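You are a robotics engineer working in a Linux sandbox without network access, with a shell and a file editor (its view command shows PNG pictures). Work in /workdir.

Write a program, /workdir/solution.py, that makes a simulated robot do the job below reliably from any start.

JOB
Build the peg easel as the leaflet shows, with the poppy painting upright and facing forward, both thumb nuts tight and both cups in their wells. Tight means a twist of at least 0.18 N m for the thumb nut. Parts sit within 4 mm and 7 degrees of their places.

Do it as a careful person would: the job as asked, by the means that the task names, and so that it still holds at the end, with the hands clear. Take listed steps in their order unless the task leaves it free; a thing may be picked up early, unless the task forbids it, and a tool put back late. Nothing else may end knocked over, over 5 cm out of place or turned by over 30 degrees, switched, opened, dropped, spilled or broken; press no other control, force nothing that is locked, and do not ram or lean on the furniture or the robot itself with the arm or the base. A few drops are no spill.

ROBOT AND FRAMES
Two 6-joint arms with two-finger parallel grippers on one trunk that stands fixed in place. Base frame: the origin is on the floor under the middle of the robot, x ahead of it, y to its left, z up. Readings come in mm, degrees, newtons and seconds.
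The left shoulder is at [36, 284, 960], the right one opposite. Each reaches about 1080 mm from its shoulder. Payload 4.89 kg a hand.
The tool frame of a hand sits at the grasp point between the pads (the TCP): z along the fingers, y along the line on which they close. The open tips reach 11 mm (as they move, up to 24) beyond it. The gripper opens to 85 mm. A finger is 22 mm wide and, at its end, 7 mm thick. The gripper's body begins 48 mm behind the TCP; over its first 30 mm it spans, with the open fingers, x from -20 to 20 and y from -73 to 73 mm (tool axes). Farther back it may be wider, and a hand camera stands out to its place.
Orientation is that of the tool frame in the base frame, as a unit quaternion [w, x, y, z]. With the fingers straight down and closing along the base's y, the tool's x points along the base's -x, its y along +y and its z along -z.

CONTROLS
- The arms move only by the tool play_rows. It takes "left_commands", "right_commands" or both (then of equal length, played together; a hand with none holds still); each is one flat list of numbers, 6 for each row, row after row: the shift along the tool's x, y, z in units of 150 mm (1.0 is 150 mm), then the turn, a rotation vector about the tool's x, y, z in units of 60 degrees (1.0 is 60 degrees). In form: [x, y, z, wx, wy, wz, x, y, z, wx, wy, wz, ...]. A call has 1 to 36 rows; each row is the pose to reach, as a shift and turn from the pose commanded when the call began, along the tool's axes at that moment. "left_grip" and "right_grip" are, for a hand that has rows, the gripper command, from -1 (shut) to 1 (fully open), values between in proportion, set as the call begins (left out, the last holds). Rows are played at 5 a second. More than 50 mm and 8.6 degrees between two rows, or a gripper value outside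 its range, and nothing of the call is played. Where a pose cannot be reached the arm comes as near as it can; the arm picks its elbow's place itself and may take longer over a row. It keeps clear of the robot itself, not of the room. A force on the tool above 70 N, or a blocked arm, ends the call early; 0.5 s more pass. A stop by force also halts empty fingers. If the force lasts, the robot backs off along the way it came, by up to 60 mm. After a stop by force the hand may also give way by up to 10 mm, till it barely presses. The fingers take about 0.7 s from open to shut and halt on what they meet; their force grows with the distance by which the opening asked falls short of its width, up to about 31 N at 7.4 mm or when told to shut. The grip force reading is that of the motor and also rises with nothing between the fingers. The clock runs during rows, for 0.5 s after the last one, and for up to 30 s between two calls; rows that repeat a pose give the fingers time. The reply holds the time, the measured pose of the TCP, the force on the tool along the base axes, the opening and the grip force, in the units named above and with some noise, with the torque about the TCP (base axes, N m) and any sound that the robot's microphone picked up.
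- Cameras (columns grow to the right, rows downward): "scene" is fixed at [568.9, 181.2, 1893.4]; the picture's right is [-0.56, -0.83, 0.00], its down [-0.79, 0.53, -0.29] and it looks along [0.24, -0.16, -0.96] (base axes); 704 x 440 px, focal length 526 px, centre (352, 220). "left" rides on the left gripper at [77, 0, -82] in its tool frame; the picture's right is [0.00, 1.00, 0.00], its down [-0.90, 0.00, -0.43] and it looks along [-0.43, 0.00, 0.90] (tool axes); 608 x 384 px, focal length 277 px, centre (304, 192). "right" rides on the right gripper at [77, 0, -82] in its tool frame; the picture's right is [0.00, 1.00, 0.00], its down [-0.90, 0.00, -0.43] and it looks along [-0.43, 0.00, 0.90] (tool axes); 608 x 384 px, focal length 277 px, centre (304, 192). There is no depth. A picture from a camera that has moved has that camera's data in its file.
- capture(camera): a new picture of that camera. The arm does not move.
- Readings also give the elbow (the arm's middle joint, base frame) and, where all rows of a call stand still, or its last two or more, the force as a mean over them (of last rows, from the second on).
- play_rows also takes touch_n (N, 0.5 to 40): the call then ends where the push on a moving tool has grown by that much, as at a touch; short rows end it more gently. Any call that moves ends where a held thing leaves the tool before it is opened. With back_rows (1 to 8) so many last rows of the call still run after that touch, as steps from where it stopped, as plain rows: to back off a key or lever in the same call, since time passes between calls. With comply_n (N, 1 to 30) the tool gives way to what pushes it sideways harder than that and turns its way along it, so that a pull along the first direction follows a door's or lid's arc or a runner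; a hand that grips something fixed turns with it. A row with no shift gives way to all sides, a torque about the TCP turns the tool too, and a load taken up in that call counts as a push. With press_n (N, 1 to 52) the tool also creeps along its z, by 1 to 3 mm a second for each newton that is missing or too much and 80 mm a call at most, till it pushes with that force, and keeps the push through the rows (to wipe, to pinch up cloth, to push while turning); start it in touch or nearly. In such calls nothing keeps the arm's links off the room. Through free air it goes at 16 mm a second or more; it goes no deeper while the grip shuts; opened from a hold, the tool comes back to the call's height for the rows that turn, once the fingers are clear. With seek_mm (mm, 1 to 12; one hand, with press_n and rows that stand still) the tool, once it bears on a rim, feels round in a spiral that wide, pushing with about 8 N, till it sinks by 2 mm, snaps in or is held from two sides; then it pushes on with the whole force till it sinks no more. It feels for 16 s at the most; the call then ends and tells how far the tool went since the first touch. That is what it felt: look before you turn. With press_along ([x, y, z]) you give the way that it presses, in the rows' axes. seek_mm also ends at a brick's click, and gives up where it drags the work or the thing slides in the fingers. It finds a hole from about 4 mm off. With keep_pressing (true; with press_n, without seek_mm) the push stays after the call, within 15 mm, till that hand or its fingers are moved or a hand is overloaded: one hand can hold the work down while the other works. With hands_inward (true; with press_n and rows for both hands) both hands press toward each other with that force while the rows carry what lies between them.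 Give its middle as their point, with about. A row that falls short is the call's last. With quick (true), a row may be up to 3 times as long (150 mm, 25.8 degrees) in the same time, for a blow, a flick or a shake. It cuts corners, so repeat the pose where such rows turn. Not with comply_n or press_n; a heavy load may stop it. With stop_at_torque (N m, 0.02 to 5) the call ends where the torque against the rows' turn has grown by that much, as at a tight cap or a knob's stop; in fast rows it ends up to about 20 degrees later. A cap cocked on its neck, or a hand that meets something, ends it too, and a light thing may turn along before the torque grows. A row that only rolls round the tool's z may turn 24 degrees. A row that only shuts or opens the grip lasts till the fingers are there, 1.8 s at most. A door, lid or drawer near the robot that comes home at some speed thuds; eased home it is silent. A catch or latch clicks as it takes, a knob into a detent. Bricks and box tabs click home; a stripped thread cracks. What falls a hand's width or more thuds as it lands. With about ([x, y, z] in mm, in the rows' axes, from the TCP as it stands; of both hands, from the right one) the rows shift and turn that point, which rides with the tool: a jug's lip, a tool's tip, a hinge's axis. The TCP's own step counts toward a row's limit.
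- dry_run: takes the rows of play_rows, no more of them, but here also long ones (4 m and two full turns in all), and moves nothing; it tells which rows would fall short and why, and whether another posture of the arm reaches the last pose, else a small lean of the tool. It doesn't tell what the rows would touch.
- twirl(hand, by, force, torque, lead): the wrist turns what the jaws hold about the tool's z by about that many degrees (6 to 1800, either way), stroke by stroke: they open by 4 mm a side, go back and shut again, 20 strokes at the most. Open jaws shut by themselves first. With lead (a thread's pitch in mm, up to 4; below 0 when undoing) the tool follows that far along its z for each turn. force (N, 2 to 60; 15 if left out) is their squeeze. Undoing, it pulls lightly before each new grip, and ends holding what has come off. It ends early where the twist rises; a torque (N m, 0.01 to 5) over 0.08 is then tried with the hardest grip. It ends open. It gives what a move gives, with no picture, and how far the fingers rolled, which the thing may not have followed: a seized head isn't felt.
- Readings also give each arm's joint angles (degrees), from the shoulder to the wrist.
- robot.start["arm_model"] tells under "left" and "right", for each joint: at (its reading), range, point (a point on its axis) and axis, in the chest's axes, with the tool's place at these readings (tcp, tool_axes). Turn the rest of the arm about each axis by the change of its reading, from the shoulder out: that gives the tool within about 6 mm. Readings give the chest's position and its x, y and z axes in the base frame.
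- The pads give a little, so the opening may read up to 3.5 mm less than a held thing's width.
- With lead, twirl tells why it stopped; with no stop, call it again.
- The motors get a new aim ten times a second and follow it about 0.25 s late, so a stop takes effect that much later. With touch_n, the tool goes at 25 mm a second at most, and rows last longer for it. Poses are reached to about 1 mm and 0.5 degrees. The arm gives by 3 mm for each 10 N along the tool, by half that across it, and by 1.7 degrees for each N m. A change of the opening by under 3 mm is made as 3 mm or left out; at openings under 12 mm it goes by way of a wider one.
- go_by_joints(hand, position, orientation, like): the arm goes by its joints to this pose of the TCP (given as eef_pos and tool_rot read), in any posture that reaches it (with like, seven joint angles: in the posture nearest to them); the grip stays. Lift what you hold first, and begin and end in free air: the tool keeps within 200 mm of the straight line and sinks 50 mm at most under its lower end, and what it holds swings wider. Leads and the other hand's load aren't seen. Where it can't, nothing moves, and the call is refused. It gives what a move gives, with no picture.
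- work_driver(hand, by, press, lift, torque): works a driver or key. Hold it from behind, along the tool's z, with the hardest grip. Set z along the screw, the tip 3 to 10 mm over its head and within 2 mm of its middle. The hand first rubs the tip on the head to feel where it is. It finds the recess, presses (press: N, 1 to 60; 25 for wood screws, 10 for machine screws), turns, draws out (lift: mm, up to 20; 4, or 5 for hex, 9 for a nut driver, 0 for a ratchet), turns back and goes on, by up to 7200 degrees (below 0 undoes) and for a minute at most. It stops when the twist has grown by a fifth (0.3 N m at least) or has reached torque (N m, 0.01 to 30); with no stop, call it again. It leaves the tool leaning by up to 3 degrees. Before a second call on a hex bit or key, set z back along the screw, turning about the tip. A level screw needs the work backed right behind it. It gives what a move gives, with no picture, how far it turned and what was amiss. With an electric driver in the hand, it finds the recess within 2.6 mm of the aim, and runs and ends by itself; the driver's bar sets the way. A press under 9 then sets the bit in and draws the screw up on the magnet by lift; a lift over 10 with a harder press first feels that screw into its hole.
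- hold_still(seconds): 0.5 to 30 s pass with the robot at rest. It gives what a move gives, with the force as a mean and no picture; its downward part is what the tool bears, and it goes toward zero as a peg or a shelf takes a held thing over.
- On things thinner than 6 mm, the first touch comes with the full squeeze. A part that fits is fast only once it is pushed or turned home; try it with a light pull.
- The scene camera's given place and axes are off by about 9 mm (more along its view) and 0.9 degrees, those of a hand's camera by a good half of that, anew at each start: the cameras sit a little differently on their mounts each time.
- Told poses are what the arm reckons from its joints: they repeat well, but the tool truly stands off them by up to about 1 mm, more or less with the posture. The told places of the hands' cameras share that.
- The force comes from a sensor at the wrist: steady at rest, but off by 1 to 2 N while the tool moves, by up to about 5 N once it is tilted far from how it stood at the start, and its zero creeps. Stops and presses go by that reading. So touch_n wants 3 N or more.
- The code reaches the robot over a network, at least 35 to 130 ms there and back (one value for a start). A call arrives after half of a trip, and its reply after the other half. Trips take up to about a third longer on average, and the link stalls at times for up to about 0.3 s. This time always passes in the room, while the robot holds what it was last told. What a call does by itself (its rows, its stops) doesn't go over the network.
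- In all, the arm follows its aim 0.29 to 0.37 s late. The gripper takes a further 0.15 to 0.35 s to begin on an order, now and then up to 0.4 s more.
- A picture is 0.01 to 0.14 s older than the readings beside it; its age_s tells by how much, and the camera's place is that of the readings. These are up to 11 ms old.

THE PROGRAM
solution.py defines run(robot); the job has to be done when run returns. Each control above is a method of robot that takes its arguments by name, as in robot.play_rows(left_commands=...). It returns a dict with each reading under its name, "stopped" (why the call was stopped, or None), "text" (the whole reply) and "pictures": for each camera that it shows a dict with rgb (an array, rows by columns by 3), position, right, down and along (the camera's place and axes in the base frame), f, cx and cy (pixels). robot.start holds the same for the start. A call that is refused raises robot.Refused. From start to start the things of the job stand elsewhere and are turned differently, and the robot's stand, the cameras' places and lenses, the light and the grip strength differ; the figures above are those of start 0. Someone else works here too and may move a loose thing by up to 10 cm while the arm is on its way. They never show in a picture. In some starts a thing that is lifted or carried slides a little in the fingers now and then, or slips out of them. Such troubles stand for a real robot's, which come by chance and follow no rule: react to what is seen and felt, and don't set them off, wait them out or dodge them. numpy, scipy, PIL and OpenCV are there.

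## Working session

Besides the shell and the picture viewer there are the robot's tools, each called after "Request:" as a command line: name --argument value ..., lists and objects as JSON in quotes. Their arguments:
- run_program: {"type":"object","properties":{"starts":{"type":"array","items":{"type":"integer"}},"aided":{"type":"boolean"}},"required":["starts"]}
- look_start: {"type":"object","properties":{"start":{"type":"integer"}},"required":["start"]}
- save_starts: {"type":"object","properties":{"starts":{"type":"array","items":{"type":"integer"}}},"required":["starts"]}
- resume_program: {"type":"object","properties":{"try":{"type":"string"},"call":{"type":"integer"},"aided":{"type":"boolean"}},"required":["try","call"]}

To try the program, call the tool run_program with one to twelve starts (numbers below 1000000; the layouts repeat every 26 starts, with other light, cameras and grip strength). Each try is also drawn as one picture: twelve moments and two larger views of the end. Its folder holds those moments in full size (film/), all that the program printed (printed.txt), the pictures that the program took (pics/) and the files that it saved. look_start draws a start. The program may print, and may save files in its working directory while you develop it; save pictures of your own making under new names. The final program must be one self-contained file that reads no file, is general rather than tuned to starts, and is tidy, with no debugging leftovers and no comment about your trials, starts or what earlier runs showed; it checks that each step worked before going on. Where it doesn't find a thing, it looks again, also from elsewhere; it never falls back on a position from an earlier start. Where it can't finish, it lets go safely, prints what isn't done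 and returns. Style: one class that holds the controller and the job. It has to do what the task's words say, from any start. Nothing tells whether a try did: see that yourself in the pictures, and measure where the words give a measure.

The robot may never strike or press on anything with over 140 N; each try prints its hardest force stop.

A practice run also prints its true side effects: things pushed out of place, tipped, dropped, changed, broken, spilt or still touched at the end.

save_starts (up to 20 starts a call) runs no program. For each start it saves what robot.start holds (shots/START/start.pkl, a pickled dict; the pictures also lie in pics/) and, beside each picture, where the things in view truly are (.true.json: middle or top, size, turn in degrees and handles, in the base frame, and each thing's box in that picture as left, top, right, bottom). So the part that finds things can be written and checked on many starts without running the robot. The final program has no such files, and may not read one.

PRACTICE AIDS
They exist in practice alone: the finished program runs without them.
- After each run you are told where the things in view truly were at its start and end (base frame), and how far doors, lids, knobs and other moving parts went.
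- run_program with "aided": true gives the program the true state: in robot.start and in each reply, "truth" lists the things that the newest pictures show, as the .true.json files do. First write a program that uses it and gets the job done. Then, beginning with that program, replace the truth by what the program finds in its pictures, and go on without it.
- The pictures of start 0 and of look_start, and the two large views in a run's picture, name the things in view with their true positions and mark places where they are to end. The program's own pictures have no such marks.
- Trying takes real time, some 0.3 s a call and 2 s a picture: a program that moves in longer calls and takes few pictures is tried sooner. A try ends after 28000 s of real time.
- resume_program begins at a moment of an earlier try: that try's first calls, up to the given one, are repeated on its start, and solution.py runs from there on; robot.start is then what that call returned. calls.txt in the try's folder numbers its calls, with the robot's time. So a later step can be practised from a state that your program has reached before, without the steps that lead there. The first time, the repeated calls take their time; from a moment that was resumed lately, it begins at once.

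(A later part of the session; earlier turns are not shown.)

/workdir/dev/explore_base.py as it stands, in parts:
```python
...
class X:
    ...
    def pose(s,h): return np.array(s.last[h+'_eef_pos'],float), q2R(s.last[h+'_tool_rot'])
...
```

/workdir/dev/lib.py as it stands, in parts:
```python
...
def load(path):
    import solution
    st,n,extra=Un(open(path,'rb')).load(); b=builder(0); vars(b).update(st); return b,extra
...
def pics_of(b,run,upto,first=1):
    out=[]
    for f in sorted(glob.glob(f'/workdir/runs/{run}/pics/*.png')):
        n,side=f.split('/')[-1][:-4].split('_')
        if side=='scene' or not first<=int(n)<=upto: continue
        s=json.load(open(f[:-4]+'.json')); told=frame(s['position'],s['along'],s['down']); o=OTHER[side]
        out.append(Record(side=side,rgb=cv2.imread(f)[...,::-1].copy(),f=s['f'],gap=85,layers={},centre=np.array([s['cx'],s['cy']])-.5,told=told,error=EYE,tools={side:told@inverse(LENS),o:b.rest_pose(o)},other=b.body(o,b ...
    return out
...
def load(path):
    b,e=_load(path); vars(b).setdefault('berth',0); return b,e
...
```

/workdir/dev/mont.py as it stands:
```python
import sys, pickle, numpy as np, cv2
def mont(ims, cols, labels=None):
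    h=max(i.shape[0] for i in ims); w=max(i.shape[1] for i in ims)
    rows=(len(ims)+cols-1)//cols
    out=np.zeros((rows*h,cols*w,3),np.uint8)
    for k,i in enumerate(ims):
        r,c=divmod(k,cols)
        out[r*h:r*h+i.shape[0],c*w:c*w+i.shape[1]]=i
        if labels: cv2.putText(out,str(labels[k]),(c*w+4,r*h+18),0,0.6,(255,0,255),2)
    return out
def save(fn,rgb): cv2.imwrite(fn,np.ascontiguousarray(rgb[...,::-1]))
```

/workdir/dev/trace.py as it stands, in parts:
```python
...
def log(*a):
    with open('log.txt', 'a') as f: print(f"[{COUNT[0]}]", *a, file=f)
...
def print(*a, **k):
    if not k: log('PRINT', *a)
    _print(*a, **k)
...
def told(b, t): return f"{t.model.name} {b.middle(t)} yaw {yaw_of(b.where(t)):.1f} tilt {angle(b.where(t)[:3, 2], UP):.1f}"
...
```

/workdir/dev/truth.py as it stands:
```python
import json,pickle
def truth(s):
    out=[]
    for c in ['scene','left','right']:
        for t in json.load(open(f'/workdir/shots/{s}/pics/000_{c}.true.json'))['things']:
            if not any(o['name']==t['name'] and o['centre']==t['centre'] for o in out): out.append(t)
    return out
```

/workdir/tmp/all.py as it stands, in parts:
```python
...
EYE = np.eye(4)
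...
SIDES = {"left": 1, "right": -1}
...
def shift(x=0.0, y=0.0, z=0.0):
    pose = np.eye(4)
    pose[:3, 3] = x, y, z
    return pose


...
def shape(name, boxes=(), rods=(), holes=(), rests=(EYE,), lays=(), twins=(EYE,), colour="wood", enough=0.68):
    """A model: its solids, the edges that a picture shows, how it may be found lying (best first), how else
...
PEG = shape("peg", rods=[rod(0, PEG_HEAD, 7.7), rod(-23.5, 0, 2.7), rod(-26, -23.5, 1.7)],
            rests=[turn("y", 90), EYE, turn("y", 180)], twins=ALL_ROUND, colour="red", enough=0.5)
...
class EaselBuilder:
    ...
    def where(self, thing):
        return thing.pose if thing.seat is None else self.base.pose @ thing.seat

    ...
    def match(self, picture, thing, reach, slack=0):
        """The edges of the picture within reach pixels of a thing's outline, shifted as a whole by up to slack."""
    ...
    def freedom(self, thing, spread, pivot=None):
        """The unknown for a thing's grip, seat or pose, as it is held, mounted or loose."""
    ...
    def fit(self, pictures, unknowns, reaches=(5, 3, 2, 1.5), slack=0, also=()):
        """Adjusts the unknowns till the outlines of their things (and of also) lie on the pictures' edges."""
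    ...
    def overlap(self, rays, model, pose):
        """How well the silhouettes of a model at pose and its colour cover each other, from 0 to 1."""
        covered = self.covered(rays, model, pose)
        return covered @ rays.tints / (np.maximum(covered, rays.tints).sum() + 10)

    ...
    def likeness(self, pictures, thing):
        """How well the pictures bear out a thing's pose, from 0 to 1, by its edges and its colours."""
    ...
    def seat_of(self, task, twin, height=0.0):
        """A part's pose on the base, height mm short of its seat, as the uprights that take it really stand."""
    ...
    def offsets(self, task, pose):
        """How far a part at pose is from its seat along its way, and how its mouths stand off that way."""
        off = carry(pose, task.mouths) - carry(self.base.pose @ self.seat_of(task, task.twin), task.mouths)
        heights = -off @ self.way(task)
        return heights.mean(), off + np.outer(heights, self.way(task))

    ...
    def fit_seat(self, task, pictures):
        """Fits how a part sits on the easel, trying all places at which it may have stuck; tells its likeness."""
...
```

```bash
cd /workdir; cat src/60_plan.py; cat dev/drop.py dev/tx.py dev/t1.py dev/sub.py dev/build.sh
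```

```text
    # ------------------------------------------------------------ choosing grasps

    def strain(self, side, poses, gap, without=(), brush=0.0):
        """The cost of the tool passing through poses: low with room and reach to spare, infinite without.

        After setbacks the costs are shaken, so that another way gets its turn.
        """
        joints, spare = self.solve_joints(side, poses)
        if spare.min() < 3 or np.abs(np.diff(joints, axis=0)).max() > 60:
            return np.inf
        least = 40.0
        for pose in poses:
            balls = self.body(side, pose, gap)
            balls[:, 3] += 4 * (balls[:, 3] > 12)
            least = min(least, self.room(balls, without, ground=6) + brush)
            if least < 1.2:
                return np.inf
        roll, shake = np.abs(joints[:, 5]).max(), self.doubt * self.random.random()
        return 8 / least + 20 / (spare.min() + 5) + roll / 400 + max(roll - 155, 0) / 8 + shake

    def can_shut(self, side, tool, width, thing):
        """Whether the fingers get to a thing of this width without taking another one that lies between them."""
        return self.room_among(self.body(side, tool, width), [thing] + self.all_of(BOARD)) > -0.5

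    def pick_options(self, side, thing, pose):
        """For each grasp that can take the thing at pose: its cost, the thing's pose as a twin, and the opening."""
        options, family = {}, self.family(thing)
        if thing.model.round and abs(pose[2, 2]) < 0.99:
            pose = frame(pose[:3, 3], pose[:3, 2], np.cross(UP, pose[:3, 2]))
        for index, grasp in enumerate(thing.model.grasps):
            tools = [(pose @ twin, pose @ twin @ grasp.pose) for twin in thing.model.twins]
            tools = [pair for pair in tools if pair[1][2, 2] < -0.5 and abs(pair[1][2, 1]) < 0.8]
            for place, tool in tools:
                path = [tool, tool @ shift(z=-20), tool @ shift(z=-60), shift(z=40) @ tool]
                for margin, brush, extra in ((14, 0, 0), (7, 0, 1), (6, 2.5, 6)):
                    cost = extra + 2 * (1 + tool[2, 2]) + 2 * abs(tool[2, 1]) + grasp.cost
                    if cost < options.get(index, [np.inf])[0]:
                        cost += self.strain(side, path, grasp.width + margin, family[:1], brush)
                        if cost < options.get(index, [np.inf])[0] and self.can_shut(side, tool, grasp.width, thing):
                            options[index] = (cost, place, grasp.width + margin)
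        return options

    def seat_of(self, task, twin, height=0.0):
        """A part's pose on the base, height mm short of its seat, as the uprights that take it really stand."""
        pose = shift(*-height * task.way) @ task.seat @ twin
        hosts = [t for t in self.all_of(UPRIGHT) if t.seat is not None and np.sign(t.seat[0, 3]) in task.hosts]
        if not hosts:
            return pose
        top = UPRIGHT.cloud[UPRIGHT.cloud[:, 2] > 170]
        meant, real = (np.vstack([carry(getattr(t, key), top) for t in hosts]) for key in ("meant", "seat"))
        rotation = Rotation.align_vectors(real - real.mean(0), meant - meant.mean(0))[0]
        return shift(*real.mean(0)) @ spin(rotation.as_rotvec(degrees=True)) @ shift(*-meant.mean(0)) @ pose

    def approach(self, task, twin, grip, height):
        """The tool pose that holds a part height mm short of its seat."""
        return self.base.pose @ self.seat_of(task, twin, height) @ inverse(grip)

    def stop_short(self, task, grip, width):
        """How far from its seat a part comes to a stop: a nut at its thread, a peg where the fingertips would touch."""
        if task.model is not PEG:
            return THREAD_LENGTH * (task.model is NUT)
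        corners = carry(inverse(grip), [[x, 0, tip(width)] for x in (-11, 11)])
        return max(0.0, 2 - corners[:, 2].min())

    def seat_option(self, side, thing, task, grip, width, brush=0.0):
        """The cost of mounting a part that is held with this grip, and the twin of its seat that is easiest."""
        short = self.stop_short(task, grip, width)
        heights = np.linspace(short * (task.model is PEG), task.entry + 25, 3 + int(task.entry / 40))
        best = (np.inf, None)
        if short > 13 or task.model is NUT and angle(grip[:3, 2], -UP) > 8:
            return best
        for twin in task.model.twins:
            path = [self.approach(task, twin, grip, height) for height in heights]
            if path[0][2, 2] < 0.1:
                cost = self.strain(side, [path[0] @ shift(z=-45)] + path, width + 10, [thing], brush)
                best = min(best, (cost, twin), key=lambda option: option[0])
        return best

    def seat_costs(self, thing, task):
        return {side: [self.seat_option(side, thing, task, inverse(grasp.pose), grasp.width)[0]
                       for grasp in thing.model.grasps] for side in SIDES}

    def choose(self, thing, pose, follow_costs):
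        """The cheapest way to take a thing at pose, given what each grasp costs afterwards; None if there is none."""
        plans = [Record(cost=cost + follow_costs[side][index], side=side, grasp=thing.model.grasps[index], pose=place,
                        opening=opening)
                 for side in SIDES if min(follow_costs[side]) < np.inf
                 for index, (cost, place, opening) in self.pick_options(side, thing, pose).items()]
        return min((plan for plan in plans if plan.cost < np.inf), key=lambda plan: plan.cost, default=None)

    def free_places(self, thing, rest, toward):
        """Poses in which a thing would rest clear of everything else; roomy ones with y near toward come first."""
        model, places, boards = thing.model, [], self.all_of(BOARD)
        window = (self.table.near + 50, -495), (self.table.near + 300, 500)
        for (x, y), yaw in product(np.dstack(self.grid(window, 45)).reshape(-1, 2),
                                   range(0, 360, 360 if model.round and abs(rest[2, 2]) > 0.99 else 45)):
            pose = shift(x, y, self.table.height) @ turn("z", yaw) @ rest
            points = carry(pose, model.cloud[::2])
            over = np.min([(np.abs(carry(inverse(b.pose), points)[:, :2]) - [150, 130]).max(1) for b in boards], 0)
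            if points[:, 0].min() > self.table.near + 25 and (over.min() > 6 or over.max() < -12):
                lift = BOARD_THICKNESS * (over.max() < 0)
                room = min(self.room_among(dots(points + lift * UP), [thing] + boards, 40),
                           distances(points, self.site, FOOTPRINT).min())
                if room > 12:
                    remote = abs(x - self.table.near - 110) + 0.6 * abs(y - toward)
                    places.append((remote / 10 - room, len(places), shift(z=lift) @ pose))
        return [place[2] for place in sorted(places)]

    def choose_detour(self, thing, seat_costs):
        """The cheapest way to take a thing and lay it anew that leads on to a grasp that can mount it, or None."""
        def options(pose):
            return {(side, k): option for side in SIDES for k, option in self.pick_options(side, thing, pose).items()}

        now, places = options(thing.pose), {}
        later = {(side, k): cost for side in SIDES for k, cost in enumerate(seat_costs[side])}
        stops = [options(place) for rest in thing.model.lays for toward in (thing.pose[1, 3], 0) if now
                 for place in self.free_places(thing, rest, toward)[:24]]
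        for stop in 3 * stops:
            onward = min((cost + later[key] for key, (cost, _, _) in stop.items()), default=np.inf) + 5
            for key, (cost, place, _) in stop.items():
                if cost + onward < later[key]:
                    later[key], places[key] = cost + onward, place
        plans = [Record(cost=cost + later[side, k], side=side, grasp=thing.model.grasps[k], pose=pose, opening=opening,
                        place=places[side, k])
                 for (side, k), (cost, pose, opening) in now.items() if (side, k) in places]
        return min(plans, key=lambda plan: plan.cost, default=None)

    def choose_drag(self, thing):
        """A way to draw a hemmed-in thing out with the fingertips on its top; None if there is none."""
        model, boards = thing.model, self.all_of(BOARD)
        place, half, is_rod = model.solids[0]
        points, bulk = carry(thing.pose, model.cloud) + 3 * UP, carry(thing.pose, place[:3, 3])
        top = bulk + 99 * UP * crossing(bulk[None], bulk + 99 * UP, thing.pose @ place, half, is_rod)[1]
        least, moves = min(self.room_among(dots(points), [thing]), 2) - 0.5, []
        for move in np.vstack([ring(distance, 16)[0] for distance in (20, 35, 55)]):
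            way = np.vstack([points + share * move for share in (0.25, 0.5, 0.75, 1)])
            if self.room_among(dots(way), [thing]) > least and (bulk + move)[0] > self.table.near + 40:
                room = self.room_among(dots(points + move), [thing] + boards, 60)
                moves.append((length(move) / 8 - room - 3 * self.doubt * self.random.random(), len(moves), move))
        plans, gap = [], 22 * (model is CUP and thing.pose[2, 2] > 0.6)
        for _, _, move in sorted(moves)[:10]:
            is_free = any(self.pick_options(side, thing, shift(*move) @ thing.pose) for side in SIDES)
            for side, yaw, tilt in product(SIDES, range(0, 360, 30), (0, 25, -25)):
                tool = shift(*top + 0.2 * abs(tilt) * UP) @ turn("z", yaw) @ turn("y", 180 + tilt) @ shift(z=-tip(gap))
                path = [tool @ shift(z=-50), tool, shift(*move) @ tool, shift(*move) @ tool @ shift(z=-50)]
                cost = self.strain(side, path, gap, [thing]) + abs(tilt) / 10 + 10 * (not is_free)
                plans.append(Record(cost=cost, side=side, tool=tool, move=move, gap=gap))
            if min(plan.cost for plan in plans) < 10:
                break
        return min((plan for plan in plans if plan.cost < np.inf), key=lambda plan: plan.cost, default=None)

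    def base_at(self, pose):
        """Points of the base, and of what is built on it, if it stood at pose."""
        return dots(carry(pose @ inverse(self.base.pose), self.cloud(self.base)))

    def choose_carry(self, goal):
        """A hand, a grasp and a low way by which the base gets to goal; None if there is none."""
        base, plans = self.base, []
        family = self.family(base)
        rotation = untwist(inverse(base.pose) @ goal)[5]
        ways = []
        for yaw in (rotation, rotation - 360 * np.sign(rotation))[:1 + (abs(rotation) > 150)]:
            for lift, early in product((14, 28, 48), (1, 0.5, 2)):
                steps = np.linspace(0, 1, 6 + int(abs(yaw) / 8))
                way = [shift(*(goal - base.pose)[:3, 3] * t ** early + lift * UP) @ base.pose @ turn("z", yaw * t)
                       for t in steps]
                if min(self.room(self.base_at(pose), family) for pose in way) > 6:
                    ways += [way + [goal]] * int(self.room_among(self.base_at(goal), family) > 1)
                    break
        for side, way in product(SIDES, ways):
            for index, (cost, _, opening) in self.pick_options(side, base, base.pose).items():
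                grasp = BASE.grasps[index]
                path = [pose @ grasp.pose for pose in way] + [goal @ grasp.pose @ shift(z=-60)]
                start, base.pose = base.pose, goal
                cost += self.strain(side, path[-3:], opening, family[:1])
                base.pose = start
                cost += self.strain(side, path, opening, family)
                plans.append(Record(cost=cost, side=side, grasp=grasp, pose=base.pose, opening=opening, way=way))
        return min((plan for plan in plans if plan.cost < np.inf), key=lambda plan: plan.cost, default=None)

# ======== practice: lets go of a carried part on purpose
RNG = np.random.default_rng(0)
def seed(b):
    global RNG
    RNG = np.random.default_rng(int(abs(np.sum(b.robot.start['pictures']['scene']['position']) * 1000)) + SALT)
SALT = 0
WANT = [lambda b, thing: False]
_follow = EaselBuilder.follow
def follow(self, side, way):
    thing = self.held[side]
    if not (thing and WANT[0](self, thing)): return _follow(self, side, way)
    rows = [p for a, b in zip(way, way[1:]) for p in self.joint_leg(side, a, b, 28)]
    k = int(RNG.integers(1, max(len(rows) - 2, 2)))
    self.play(side, rows[:k]); log('DROP', thing.model.name, 'at', self.middle(thing), 'row', k, 'of', len(rows))
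    self.play(side, rows[k:k + 6], min(self.gap(side) + 14, 85)); self.set_gap(side, 0)
    raise Setback('dropped on purpose')
EaselBuilder.follow = follow
TRUE_NAME = {'base': 'easel base', 'upright': 'easel upright', 'ledge': 'canvas ledge', 'holder': 'top canvas holder', 'rail': 'head rail', 'painting': 'poppy field painting', 'peg': 'easel peg', 'nut': 'thumb nut', 'cup': 'dipper cup'}
SEEN = []
wrap('capture', after=lambda b, r, s: SEEN.append((r, b.reading.get('truth', []))) or SEEN.__delitem__(slice(0, -40)))
def true_of(b, thing, since=0):
    others = [b.middle(t) for t in b.all_of(thing.model) if t is not thing]
    for p, T in SEEN[since:][::-1]:
        T = [t for t in T if t['name'] == TRUE_NAME[thing.model.name] and all(length(o - t['centre']) > 8 for o in others)]
        if T: return T[0]

def wake(robot, path):
    b = EaselBuilder(robot); reading = b.reading; restore(b, path); b.reading = reading; b.doubt = 0; [vars(t).setdefault('fell', any(t is l for l in b.lost)) for t in b.things]
    b.aim = {s: b.tool(s) for s in SIDES}
    return b
def truths(b):
    T = {}
    for t in b.reading.get('truth', []): T.setdefault(t['name'], []).append(t)
    return T
def probe(b, side, tag=''):
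    p = b.capture(side); b.fit_easel([p]) if 0 else 0
    T = truths(b); out = []
    M = inverse(b.base.pose @ MAST @ shift(z=-SOCKET_DEPTH))
    for n in ('easel peg', 'easel upright', 'canvas ledge', 'easel base', 'thumb nut'):
        for t in sorted(T.get(n, []), key=lambda t: t['centre'][1]):
            c = carry(M, t['centre'])
            if abs(c[0]) < 100: out.append(f"{n.split()[-1][:3]} {c.round(1)} {t['yaw']:.0f}/{t['tilt']}")
    log('PROBE', tag, ' | '.join(out)); return p
def prep():
    pass

def find_check(robot, tags=('install', 'recover', 'case', 'move')):
    import glob, re
    t, out = robot.start['t'], []
    for f in sorted(glob.glob('/workdir/runs/0[6-9]*/c0*.pkl') + glob.glob('/workdir/runs/[1-9]*/c*.pkl'), reverse=True):
        if f.split('_')[-1][:-4] not in tags: continue
        try: st = Un(open(f, 'rb')).load()[0] if abs(_time_of(f) - t) < 0.3 else None
        except Exception as e: st = None
        if st and all(length(np.subtract(st['reading'][s + '_eef_pos'], robot.start[s + '_eef_pos'])) < 1.5 for s in SIDES): return f
    raise RuntimeError('no checkpoint')
_T = {}
def _time_of(f):
    d, n = os.path.dirname(f), int(os.path.basename(f)[1:].split('_')[0])
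    if d not in _T: _T[d] = {int(l.split()[0]): float(l.split()[1]) for l in open(d + '/calls.txt') if l.split()[0].isdigit()}
    return _T[d].get(n, -99)

wrap('lay_down', before=lambda b, s, place: log('LAY', s, carry(place, b.held[s].model.middle), 'axes', place[2, :3], 'yaw', round(yaw_of(place))), after=lambda b, r, s, place: tr(b, 'painting'))
wrap('inspect', after=lambda b, r, t, s: t.model is PAINTING and (log('   axes', t.pose[2, :3]), tr(b, 'painting')))
def run(robot):
    f = find_check(robot); b = wake(robot, f); log('from', f)
    task = b.next_task()
    b.recover(task, False)
    b.persist(b.do, task)
    log('DONE', task.done); b.capture('left'); tr(b, 'painting')
def sub(p,a,b,n=1):
    p='/workdir/src/'+p; s=open(p).read(); assert a in s,(p,a); open(p,'w').write(s.replace(a,b) if n==0 else s.replace(a,b,n))
def swap(p,start,end,new):
    p='/workdir/src/'+p; s=open(p).read(); a=s.index(start); b=s.index(end,a+1) if end else len(s); open(p,'w').write(s[:a]+new+s[b:])
#!/bin/bash
# build.sh [dev files...] : joins src pieces into solution.py
cd /workdir; cat src/*.py "$@" > solution.py; python3 -m py_compile solution.py && wc -l solution.py
```

View /workdir/runs/078_start2042/o0839_examine.jpg

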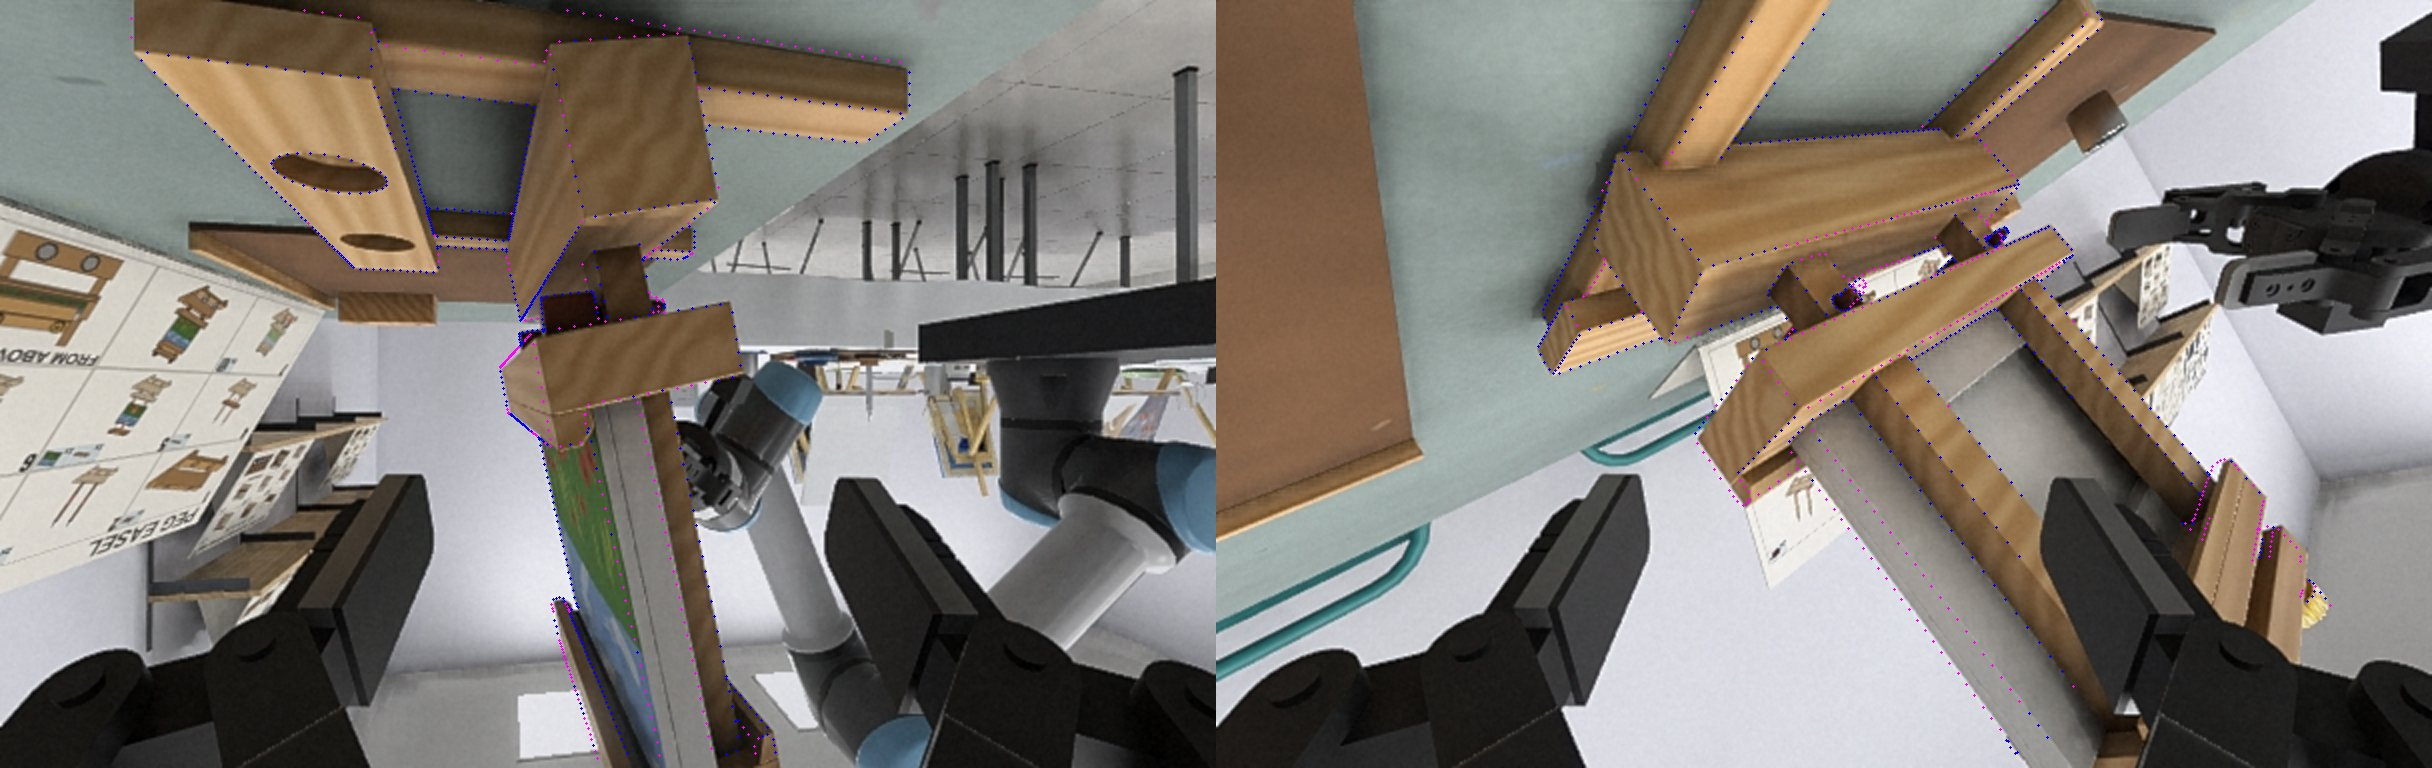

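```bash
cd /workdir; sed -n 548,566p runs/078_start2042/log.txt | cut -c1-220; echo; sed -n 552,572p runs/078_start2032/log.txt | cut -c1-220; ls runs/078_start2032/o07[789]*
```

```text
[828]   fit base [ 0.   -0.03 -0.09 -0.01 -0.    0.01] part [ 0.03 -0.76  0.46 -0.74  0.52 -0.02] like [0.94 0.89 0.84 0.8 ] tops [-1.   0.2 -0.1] [ 0.1 -0.3  0. ]
[828] EXAMINED nut like 0.84 height 0.6 miss [1.3] lean 2.6 HOME
[828]     TRUE thumb nut [733.0, -65.0, 1017.0] 122.0 12 on mast [-58.7  -0.3 263. ]
[828]     TRUE thumb nut [741.0, 55.0, 1017.0] -89.0 12 on mast [ 61.6  -0.8 262.6]
[830]      pegs 1727.9 [[60.1, -5.9, 55.0], [-59.0, -7.5, 56.0]]
[833]      pegs 1733.5 [[60.1, -5.9, 55.0], [-59.0, -7.5, 56.0]]
[833]   fit base [ 0.21 -0.02  0.06  0.12 -0.04 -0.11] part  like [0.88 0.78] tops [-0.7  0.3  0.2] [-2.3 -1.3 -0.3]
[833]   fit base [-0.    0.    0.01  0.   -0.   -0.  ] part [-0.18 -0.15  0.77  1.73 -3.36  0.02] like [0.88 0.78 0.67 0.3 ] tops [-0.7  0.3  0.2] [-2.3 -1.4 -0.3]
[833] EXAMINED peg like 0.6 height 0.9 miss [1.2] lean 3.8 HOME
[833]     TRUE easel peg [789.0, 51.0, 815.0] 52.0 82 on mast [59.9 -5.6 55. ]
[833]     TRUE easel peg [783.0, -68.0, 816.0] 79.0 82 on mast [-59.2  -7.4  55.9]
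[836]      pegs 1738.6 [[59.9, -5.6, 55.0], [-59.2, -7.4, 55.9]]
[839]      pegs 1744.2 [[59.9, -5.6, 55.0], [-59.2, -7.4, 55.9]]
[839]   fit base [-0.37 -1.69 -0.48 -0.33  0.09 -0.08] part  like [0.82 0.75] tops [ 2.5 -1.5 -0.1] [ 0.9 -0.4  0.4]
[839]   fit base [-0. -0. -0.  0.  0. -0.] part [-1.17 -4.96  1.02  1.86 -3.09  0.06] like [0.82 0.75 0.69 0.2 ] tops [ 2.4 -1.5 -0.1] [ 1.  -0.4  0.4]
[839] EXAMINED peg like 0.61 height 1.0 miss [4.] lean 3.6 HOME
[839]     TRUE easel peg [789.0, 51.0, 815.0] 52.0 82 on mast [60.2 -4.4 55.9]
[839]     TRUE easel peg [783.0, -68.0, 816.0] 79.0 82 on mast [-59.   -6.4  56.6]
[839] === install cup t 1744.2 real 2404

[773]      pegs 1547.0 [[-59.8, -5.9, 55.4], [60.3, -6.4, 55.2]]
[776]      pegs 1552.5 [[-59.8, -5.9, 55.4], [60.3, -6.4, 55.2]]
[776]   fit base [-1.07 -1.72  0.33 -0.5   0.08  0.02] part  like [0.84 0.66] tops [ 1.5 -2.   0. ] [-0.8 -2.2  0.4]
[776]   fit base [-0.03 -0.01 -0.   -0.   -0.    0.  ] part [ 0.24 -1.59  0.78 -0.3  -4.69 -0.01] like [0.84 0.66 0.62 0.36] tops [ 1.5 -2.   0. ] [-0.8 -2.2  0.4]
[776] EXAMINED peg like 0.59 height 0.5 miss [2.4] lean 4.5 HOME
[776]     TRUE easel peg [786.0, -29.0, 815.0] 132.0 80 on mast [-58.8  -4.8  55.4]
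[776]     TRUE easel peg [782.0, 91.0, 815.0] 94.0 82 on mast [61.3 -5.4 55.3]
[780]      pegs 1562.1 [[-58.8, -4.8, 55.4], [61.3, -5.4, 55.3]]
[782]      pegs 1566.4 [[-58.8, -4.8, 55.4], [61.3, -5.4, 55.3]]
[782]   fit base [ 1.24  0.78 -0.74  0.27 -0.01  0.14] part  like [0.82 0.73] tops [ 0.9 -1.9  0.3] [ 0.9 -3.6  0.3]
[782]   fit base [-0.02  0.01  0.02  0.01  0.    0.01] part [ 0.01 -0.37 -0.56 -1.35 -1.49 -0.03] like [0.83 0.74 0.29 0.23] tops [ 0.8 -1.8  0.4] [ 0.7 -3.6  0.3]
[785]      pegs 1573.6 [[-59.9, -5.2, 55.9], [60.1, -6.1, 55.8]]
[789]      pegs 1581.9 [[-59.9, -5.2, 55.9], [60.1, -6.1, 55.8]]
[789]   fit base [-0.02  0.01  0.01 -0.01 -0.01 -0.  ] part  like [0.82 0.73 0.63 0.64] tops [ 0.4 -1.8  0.3] [-0.  -3.3  0.3]
[789]   fit base [-0.    0.    0.01  0.    0.    0.01] part [-0.31 -0.33  1.18 -0.86 -0.02 -0.05] like [0.83 0.73 0.62 0.63 0.28 0.22 0.34 0.31] tops [ 0.4 -1.8  0.3] [-0.  -3.3  0.3]
[789] EXAMINED peg GONE
[789]     TRUE easel peg [786.0, -29.0, 815.0] 132.0 80 on mast [-59.9  -5.2  55.9]
[789]     TRUE easel peg [782.0, 91.0, 815.0] 94.0 82 on mast [60.2 -6.1 55.7]
[789] === install cup t 1581.9 real 2200
[792]      pegs 1591.9 [[-59.9, -5.2, 55.9], [60.2, -6.1, 55.7]]
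[794]      pegs 1595.9 [[-59.9, -5.2, 55.9], [60.2, -6.1, 55.7]]
runs/078_start2032/o0771_examine.jpg
runs/078_start2032/o0771_fit.jpg
runs/078_start2032/o0776_examine.jpg
runs/078_start2032/o0776_fit.jpg
runs/078_start2032/o0782_fit.jpg
runs/078_start2032/o0789_examine.jpg
runs/078_start2032/o0789_fit.jpg
runs/078_start2032/o0796_inspect_cup.jpg
```

```bash
cd /workdir; export OMP_NUM_THREADS=1 OPENBLAS_NUM_THREADS=1; cat > tmp/pegset.py <<'E'
import re,glob,pickle,os,numpy as np
cases=[]
for d in sorted(glob.glob('/workdir/runs/06[125]_*')+glob.glob('/workdir/runs/078_*')):
    if not os.path.exists(d+'/log.txt'): continue
    L=open(d+'/log.txt').read().split('\n')
    caps=[int(l.split()[0]) for l in open(d+'/calls.txt') if 'capture' in l]
    pics=sorted((int(f.split('/')[-1].split('_')[0]),f) for f in glob.glob(d+'/pics/*.png')); pics=[p for p in pics if p[0]>0]
    if len(pics)!=len(caps): print(d,len(pics),len(caps)); continue
    pic=dict(zip(caps,pics)); cks=sorted((int(os.path.basename(f)[1:5]),f) for f in glob.glob(d+'/c*_install.pkl'))
    covered=False; last=0; rounds=[[]]; ex=[]
    for i,l in enumerate(L):
        m=re.match(r'\[(\d+)\] (.*)',l)
        if not m: continue
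        n,t=int(m[1]),m[2]
        if t.startswith('=== install nut'): covered=True
        if not covered: continue
        if t.startswith('PULL') or 'tightened' in t or 'hands ' in t or t.startswith('=== install'): rounds.append([]); 
        if t.strip().startswith('pegs') and len(rounds)>1:
            v=eval(t[t.index('[['):]); rounds[-1]+=[(n,q) for q in v]
        if 'TRUE easel peg' in t: rounds[-1].append((n,[float(x) for x in t.split('on mast')[1].strip()[1:-1].split()]))
        if t.startswith('EXAMINED peg'):
            c=[k for k in caps if last<k<=n]; ex.append((n,c,len(rounds)-1,t))
        if t.startswith('EXAMINED') or t.startswith('PULL') or 'tightened' in t or (re.match(r'\s+[lr] ',t)): last=n
    for n,c,r,t in ex:
        c=c[:2]; side=pic[c[0]][1].split('_')[-1][:-4]; s=1 if side=='left' else -1
        ys=[q[1] for k,q in rounds[r] if q[0]*s>0 and k>=c[0]-12]
        if not ys: continue
        ck=[f for k,f in cks if k>=n] or [cks[-1][1]]
        cases.append(dict(run=os.path.basename(d),n=n,pics=[pic[k][0] for k in c],s=s,true=-4-np.mean(ys),ck=ck[0],line=t))
pickle.dump(cases,open('/workdir/tmp/pegset.pkl','wb')); print(len(cases))
T=np.array([c['true'] for c in cases]); H=np.array([float(c['line'].split('height')[1].split()[0]) if 'height' in c['line'] else np.nan for c in cases])
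print(np.isnan(H).sum(),'gone; err mean',np.nanmean(H-T),'sd',np.nanstd(H-T))
for lo,hi in((-3,0),(0,1),(1,2),(2,3),(3,4),(4,30)):
    k=(T>=lo)&(T<hi); print(lo,hi,k.sum(),np.sort(H[k]).round(1))
E
python3 tmp/pegset.py
```

```text
215
2 gone; err mean 0.03467192041135703 sd 1.349325314762728
-3 0 45 [-0.3 -0.3 -0.2 -0.1 -0.1 -0.1  0.  -0.   0.   0.   0.   0.   0.1  0.1
  0.2  0.2  0.3  0.3  0.3  0.3  0.3  0.3  0.3  0.4  0.4  0.5  0.5  0.5
  0.5  0.6  0.6  0.6  0.7  0.7  0.7  0.8  0.8  0.8  0.9  0.9  0.9  1.
  1.   1.2  1.2]
0 1 97 [-0.5 -0.5 -0.4 -0.2 -0.2 -0.1 -0.1 -0.1 -0.1  0.1  0.1  0.1  0.1  0.1
  0.1  0.2  0.2  0.2  0.2  0.3  0.3  0.3  0.3  0.4  0.4  0.4  0.4  0.4
  0.4  0.5  0.5  0.5  0.5  0.5  0.5  0.5  0.5  0.5  0.5  0.5  0.5  0.6
  0.6  0.6  0.6  0.6  0.6  0.6  0.6  0.6  0.6  0.7  0.7  0.7  0.7  0.7
  0.7  0.7  0.7  0.7  0.7  0.7  0.7  0.8  0.8  0.8  0.8  0.9  0.9  0.9
  0.9  0.9  0.9  1.   1.   1.   1.   1.   1.1  1.1  1.1  1.2  1.3  1.3
  1.3  1.3  1.3  1.4  1.4  1.4  1.4  1.5  1.5  1.6  1.6  1.7  2.2]
1 2 37 [-0.2 -0.1  0.  -0.   0.1  0.1  0.2  0.3  0.3  0.4  0.4  0.5  0.6  0.6
  0.6  0.7  0.9  0.9  0.9  1.   1.   1.   1.   1.   1.1  1.2  1.4  1.5
  1.5  1.6  1.7  2.   2.2  2.3  2.4  2.8  nan]
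2 3 25 [0.5 0.5 0.7 0.7 0.8 1.  1.4 1.5 1.5 1.7 2.1 2.2 2.2 2.2 2.3 2.3 2.4 2.4
 2.4 2.5 2.6 2.7 2.7 3.1 3.4]
3 4 9 [1.  1.1 2.5 2.8 2.9 3.1 3.4 3.5 3.7]
4 30 2 [1.9 nan]
```

```bash
cd /workdir; export OMP_NUM_THREADS=1 OPENBLAS_NUM_THREADS=1; cat > tmp/pegev.py <<'E'
exec(open('/workdir/dev/lib.py').read())
from multiprocessing import Pool
cases=pickle.load(open('/workdir/tmp/pegset.pkl','rb'))
def setup(c):
    b,_=load(c['ck']); P=[]
    for n in c['pics']: P+=pics_of(b,c['run'],n,n)
    for p in P: p.told=p.told@getattr(b,'trim',{p.side:EYE})[p.side]
    task=b.tasks[2 if c['s']>0 else 3]; b.held={s:None for s in SIDES}
    task.part.seat=b.seat_of(task,task.twin)
    return b,P,task
def one(c):
    b,P,task=setup(c); t=task.part; out=[]
    h=lambda: b.offsets(task,b.where(t))[0]
    l=b.fit_seat(task,P); out.append((h(),l))
    for spread,slack in (([.5,.5,3,1,1,1],5),([.5,.5,3,1,1,1],0),([1,1,3,2,2,1],0)):
        tries=[]
        for h0 in (0,2,4,6,8,13):
            t.seat=b.seat_of(task,task.twin,h0); b.fit(P,[b.freedom(t,spread)],(4,3,2,1.5) if slack else (3,2,1.5),slack=slack); tries.append((b.likeness(P,t),h()))
        out.append(max(tries)[::-1])
    # colour scan
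    t.seat=b.seat_of(task,task.twin,2); 
    for Q in (P,P[:1]):
        t.seat=b.seat_of(task,task.twin,2)
        rays=b.rays(Q,t); tries=[]
        for h0 in np.arange(-1,9,.5):
            s=b.base.pose@b.seat_of(task,task.twin,h0)
            tries.append((max(b.overlap(rays,PEG,shift(0,0,dz)@s) for dz in(-1,0,1)),h0))
        out.append(max(tries)[::-1])
    return out
if __name__=='__main__':
    with Pool(2) as p: R=np.array(p.map(one,cases))
    np.save('/workdir/tmp/pegR.npy',R)
    T=np.array([c['true'] for c in cases]); k=T<6
    for v in range(R.shape[1]):
        H=R[:,v,0]; print(v,'mean',(H-T)[k].mean().round(2),'sd',(H-T)[k].std().round(2),'like',np.percentile(R[:,v,1],[0,2,10,50]))
        for lo,hi in((-3,1),(1,2),(2,3),(3,30)):
            q=(T>=lo)&(T<hi); print('   ',lo,hi,np.sort(H[q]).round(1) if lo>1 else np.percentile(H[q],[0,10,50,90,100]))
E
time python3 tmp/pegev.py
```

```text
0 mean 0.1 sd 0.79 like [0.19 0.39 0.5  0.59]
    -3 1 [-0.51 -0.07  0.54  1.31  2.15]
    1 2 [-0.73 -0.08  0.86  1.92  2.86]
    2 3 [0.3 0.5 0.7 0.7 1.1 1.4 1.5 1.5 1.6 1.7 1.8 2.  2.1 2.2 2.3 2.3 2.3 2.3 2.4 2.4 2.6 2.7 2.7 2.8 3.1]
    3 30 [ 1.   2.   2.4  2.8  2.9  2.9  3.   3.4  3.7 23.  23.9]
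1 mean 0.18 sd 0.72 like [0.14 0.37 0.49 0.59]
    -3 1 [-0.4   0.08  0.61  1.31  2.08]
    1 2 [-0.26  0.12  0.88  1.89  2.92]
    2 3 [0.3 0.4 0.9 1.3 1.5 1.5 1.5 1.9 2.1 2.1 2.1 2.1 2.2 2.3 2.3 2.4 2.4 2.5 2.6 2.6 2.6 2.7 2.8 3.1 3.3]
    3 30 [ 1.9  2.3  2.4  2.9  3.   3.   3.1  3.5  3.7 13.3 16.7]
2 mean 0.19 sd 0.74 like [0.13 0.37 0.49 0.58]
    -3 1 [-0.45  0.09  0.61  1.31  2.13]
    1 2 [-0.6   0.01  0.88  1.92  2.79]
    2 3 [0.3 0.3 0.4 1.3 1.5 1.5 1.6 1.9 2.1 2.1 2.2 2.2 2.2 2.3 2.3 2.4 2.4 2.6 2.6 2.6 2.7 2.8 2.8 3.1 3.2]
    3 30 [ 2.3  2.4  2.5  2.8  3.   3.   3.2  3.4  3.7 13.3 13.4]
3 mean 0.13 sd 0.75 like [0.16 0.38 0.5  0.59]
    -3 1 [-0.4  -0.03  0.59  1.28  2.15]
    1 2 [-0.89  0.03  0.85  1.79  2.74]
    2 3 [0.4 0.4 0.7 0.7 1.4 1.5 1.5 1.6 1.6 1.7 1.9 2.  2.2 2.2 2.2 2.3 2.4 2.4 2.4 2.4 2.6 2.7 2.7 3.  3.1]
    3 30 [ 2.   2.1  2.4  2.8  3.   3.1  3.5  3.5  3.7 13.3 13.9]
4 mean 0.29 sd 1.15 like [0.07 0.21 0.42 0.55]
    -3 1 [-1.  -0.5  0.   2.   4. ]
    1 2 [-0.5 -0.2  0.5  2.5  3. ]
    2 3 [1.5 1.5 1.5 1.5 2.  2.  2.  2.  2.  2.  2.  2.  2.5 2.5 2.5 2.5 3.  3.  3.5 3.5 3.5 3.5 4.  4.5 4.5]
    3 30 [2.  2.5 2.5 2.5 2.5 2.5 4.5 4.5 5.5 8.5 8.5]
5 mean 0.01 sd 1.12 like [0.08 0.23 0.37 0.56]
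    -3 1 [-1.  -0.5  0.   2.   4. ]
    1 2 [-1.  -0.2  0.5  2.5  3. ]
    2 3 [0.  0.  0.5 0.5 1.5 1.5 1.5 1.5 1.5 1.5 2.  2.  2.  2.  2.  2.5 2.5 2.5 2.5 2.5 2.5 3.  3.5 3.5 3.5]
    3 30 [1.5 2.  2.  2.  2.5 2.5 3.5 4.  4.5 8.5 8.5]
real	2m4.334s
user	3m59.756s
sys	0m0.488s
```

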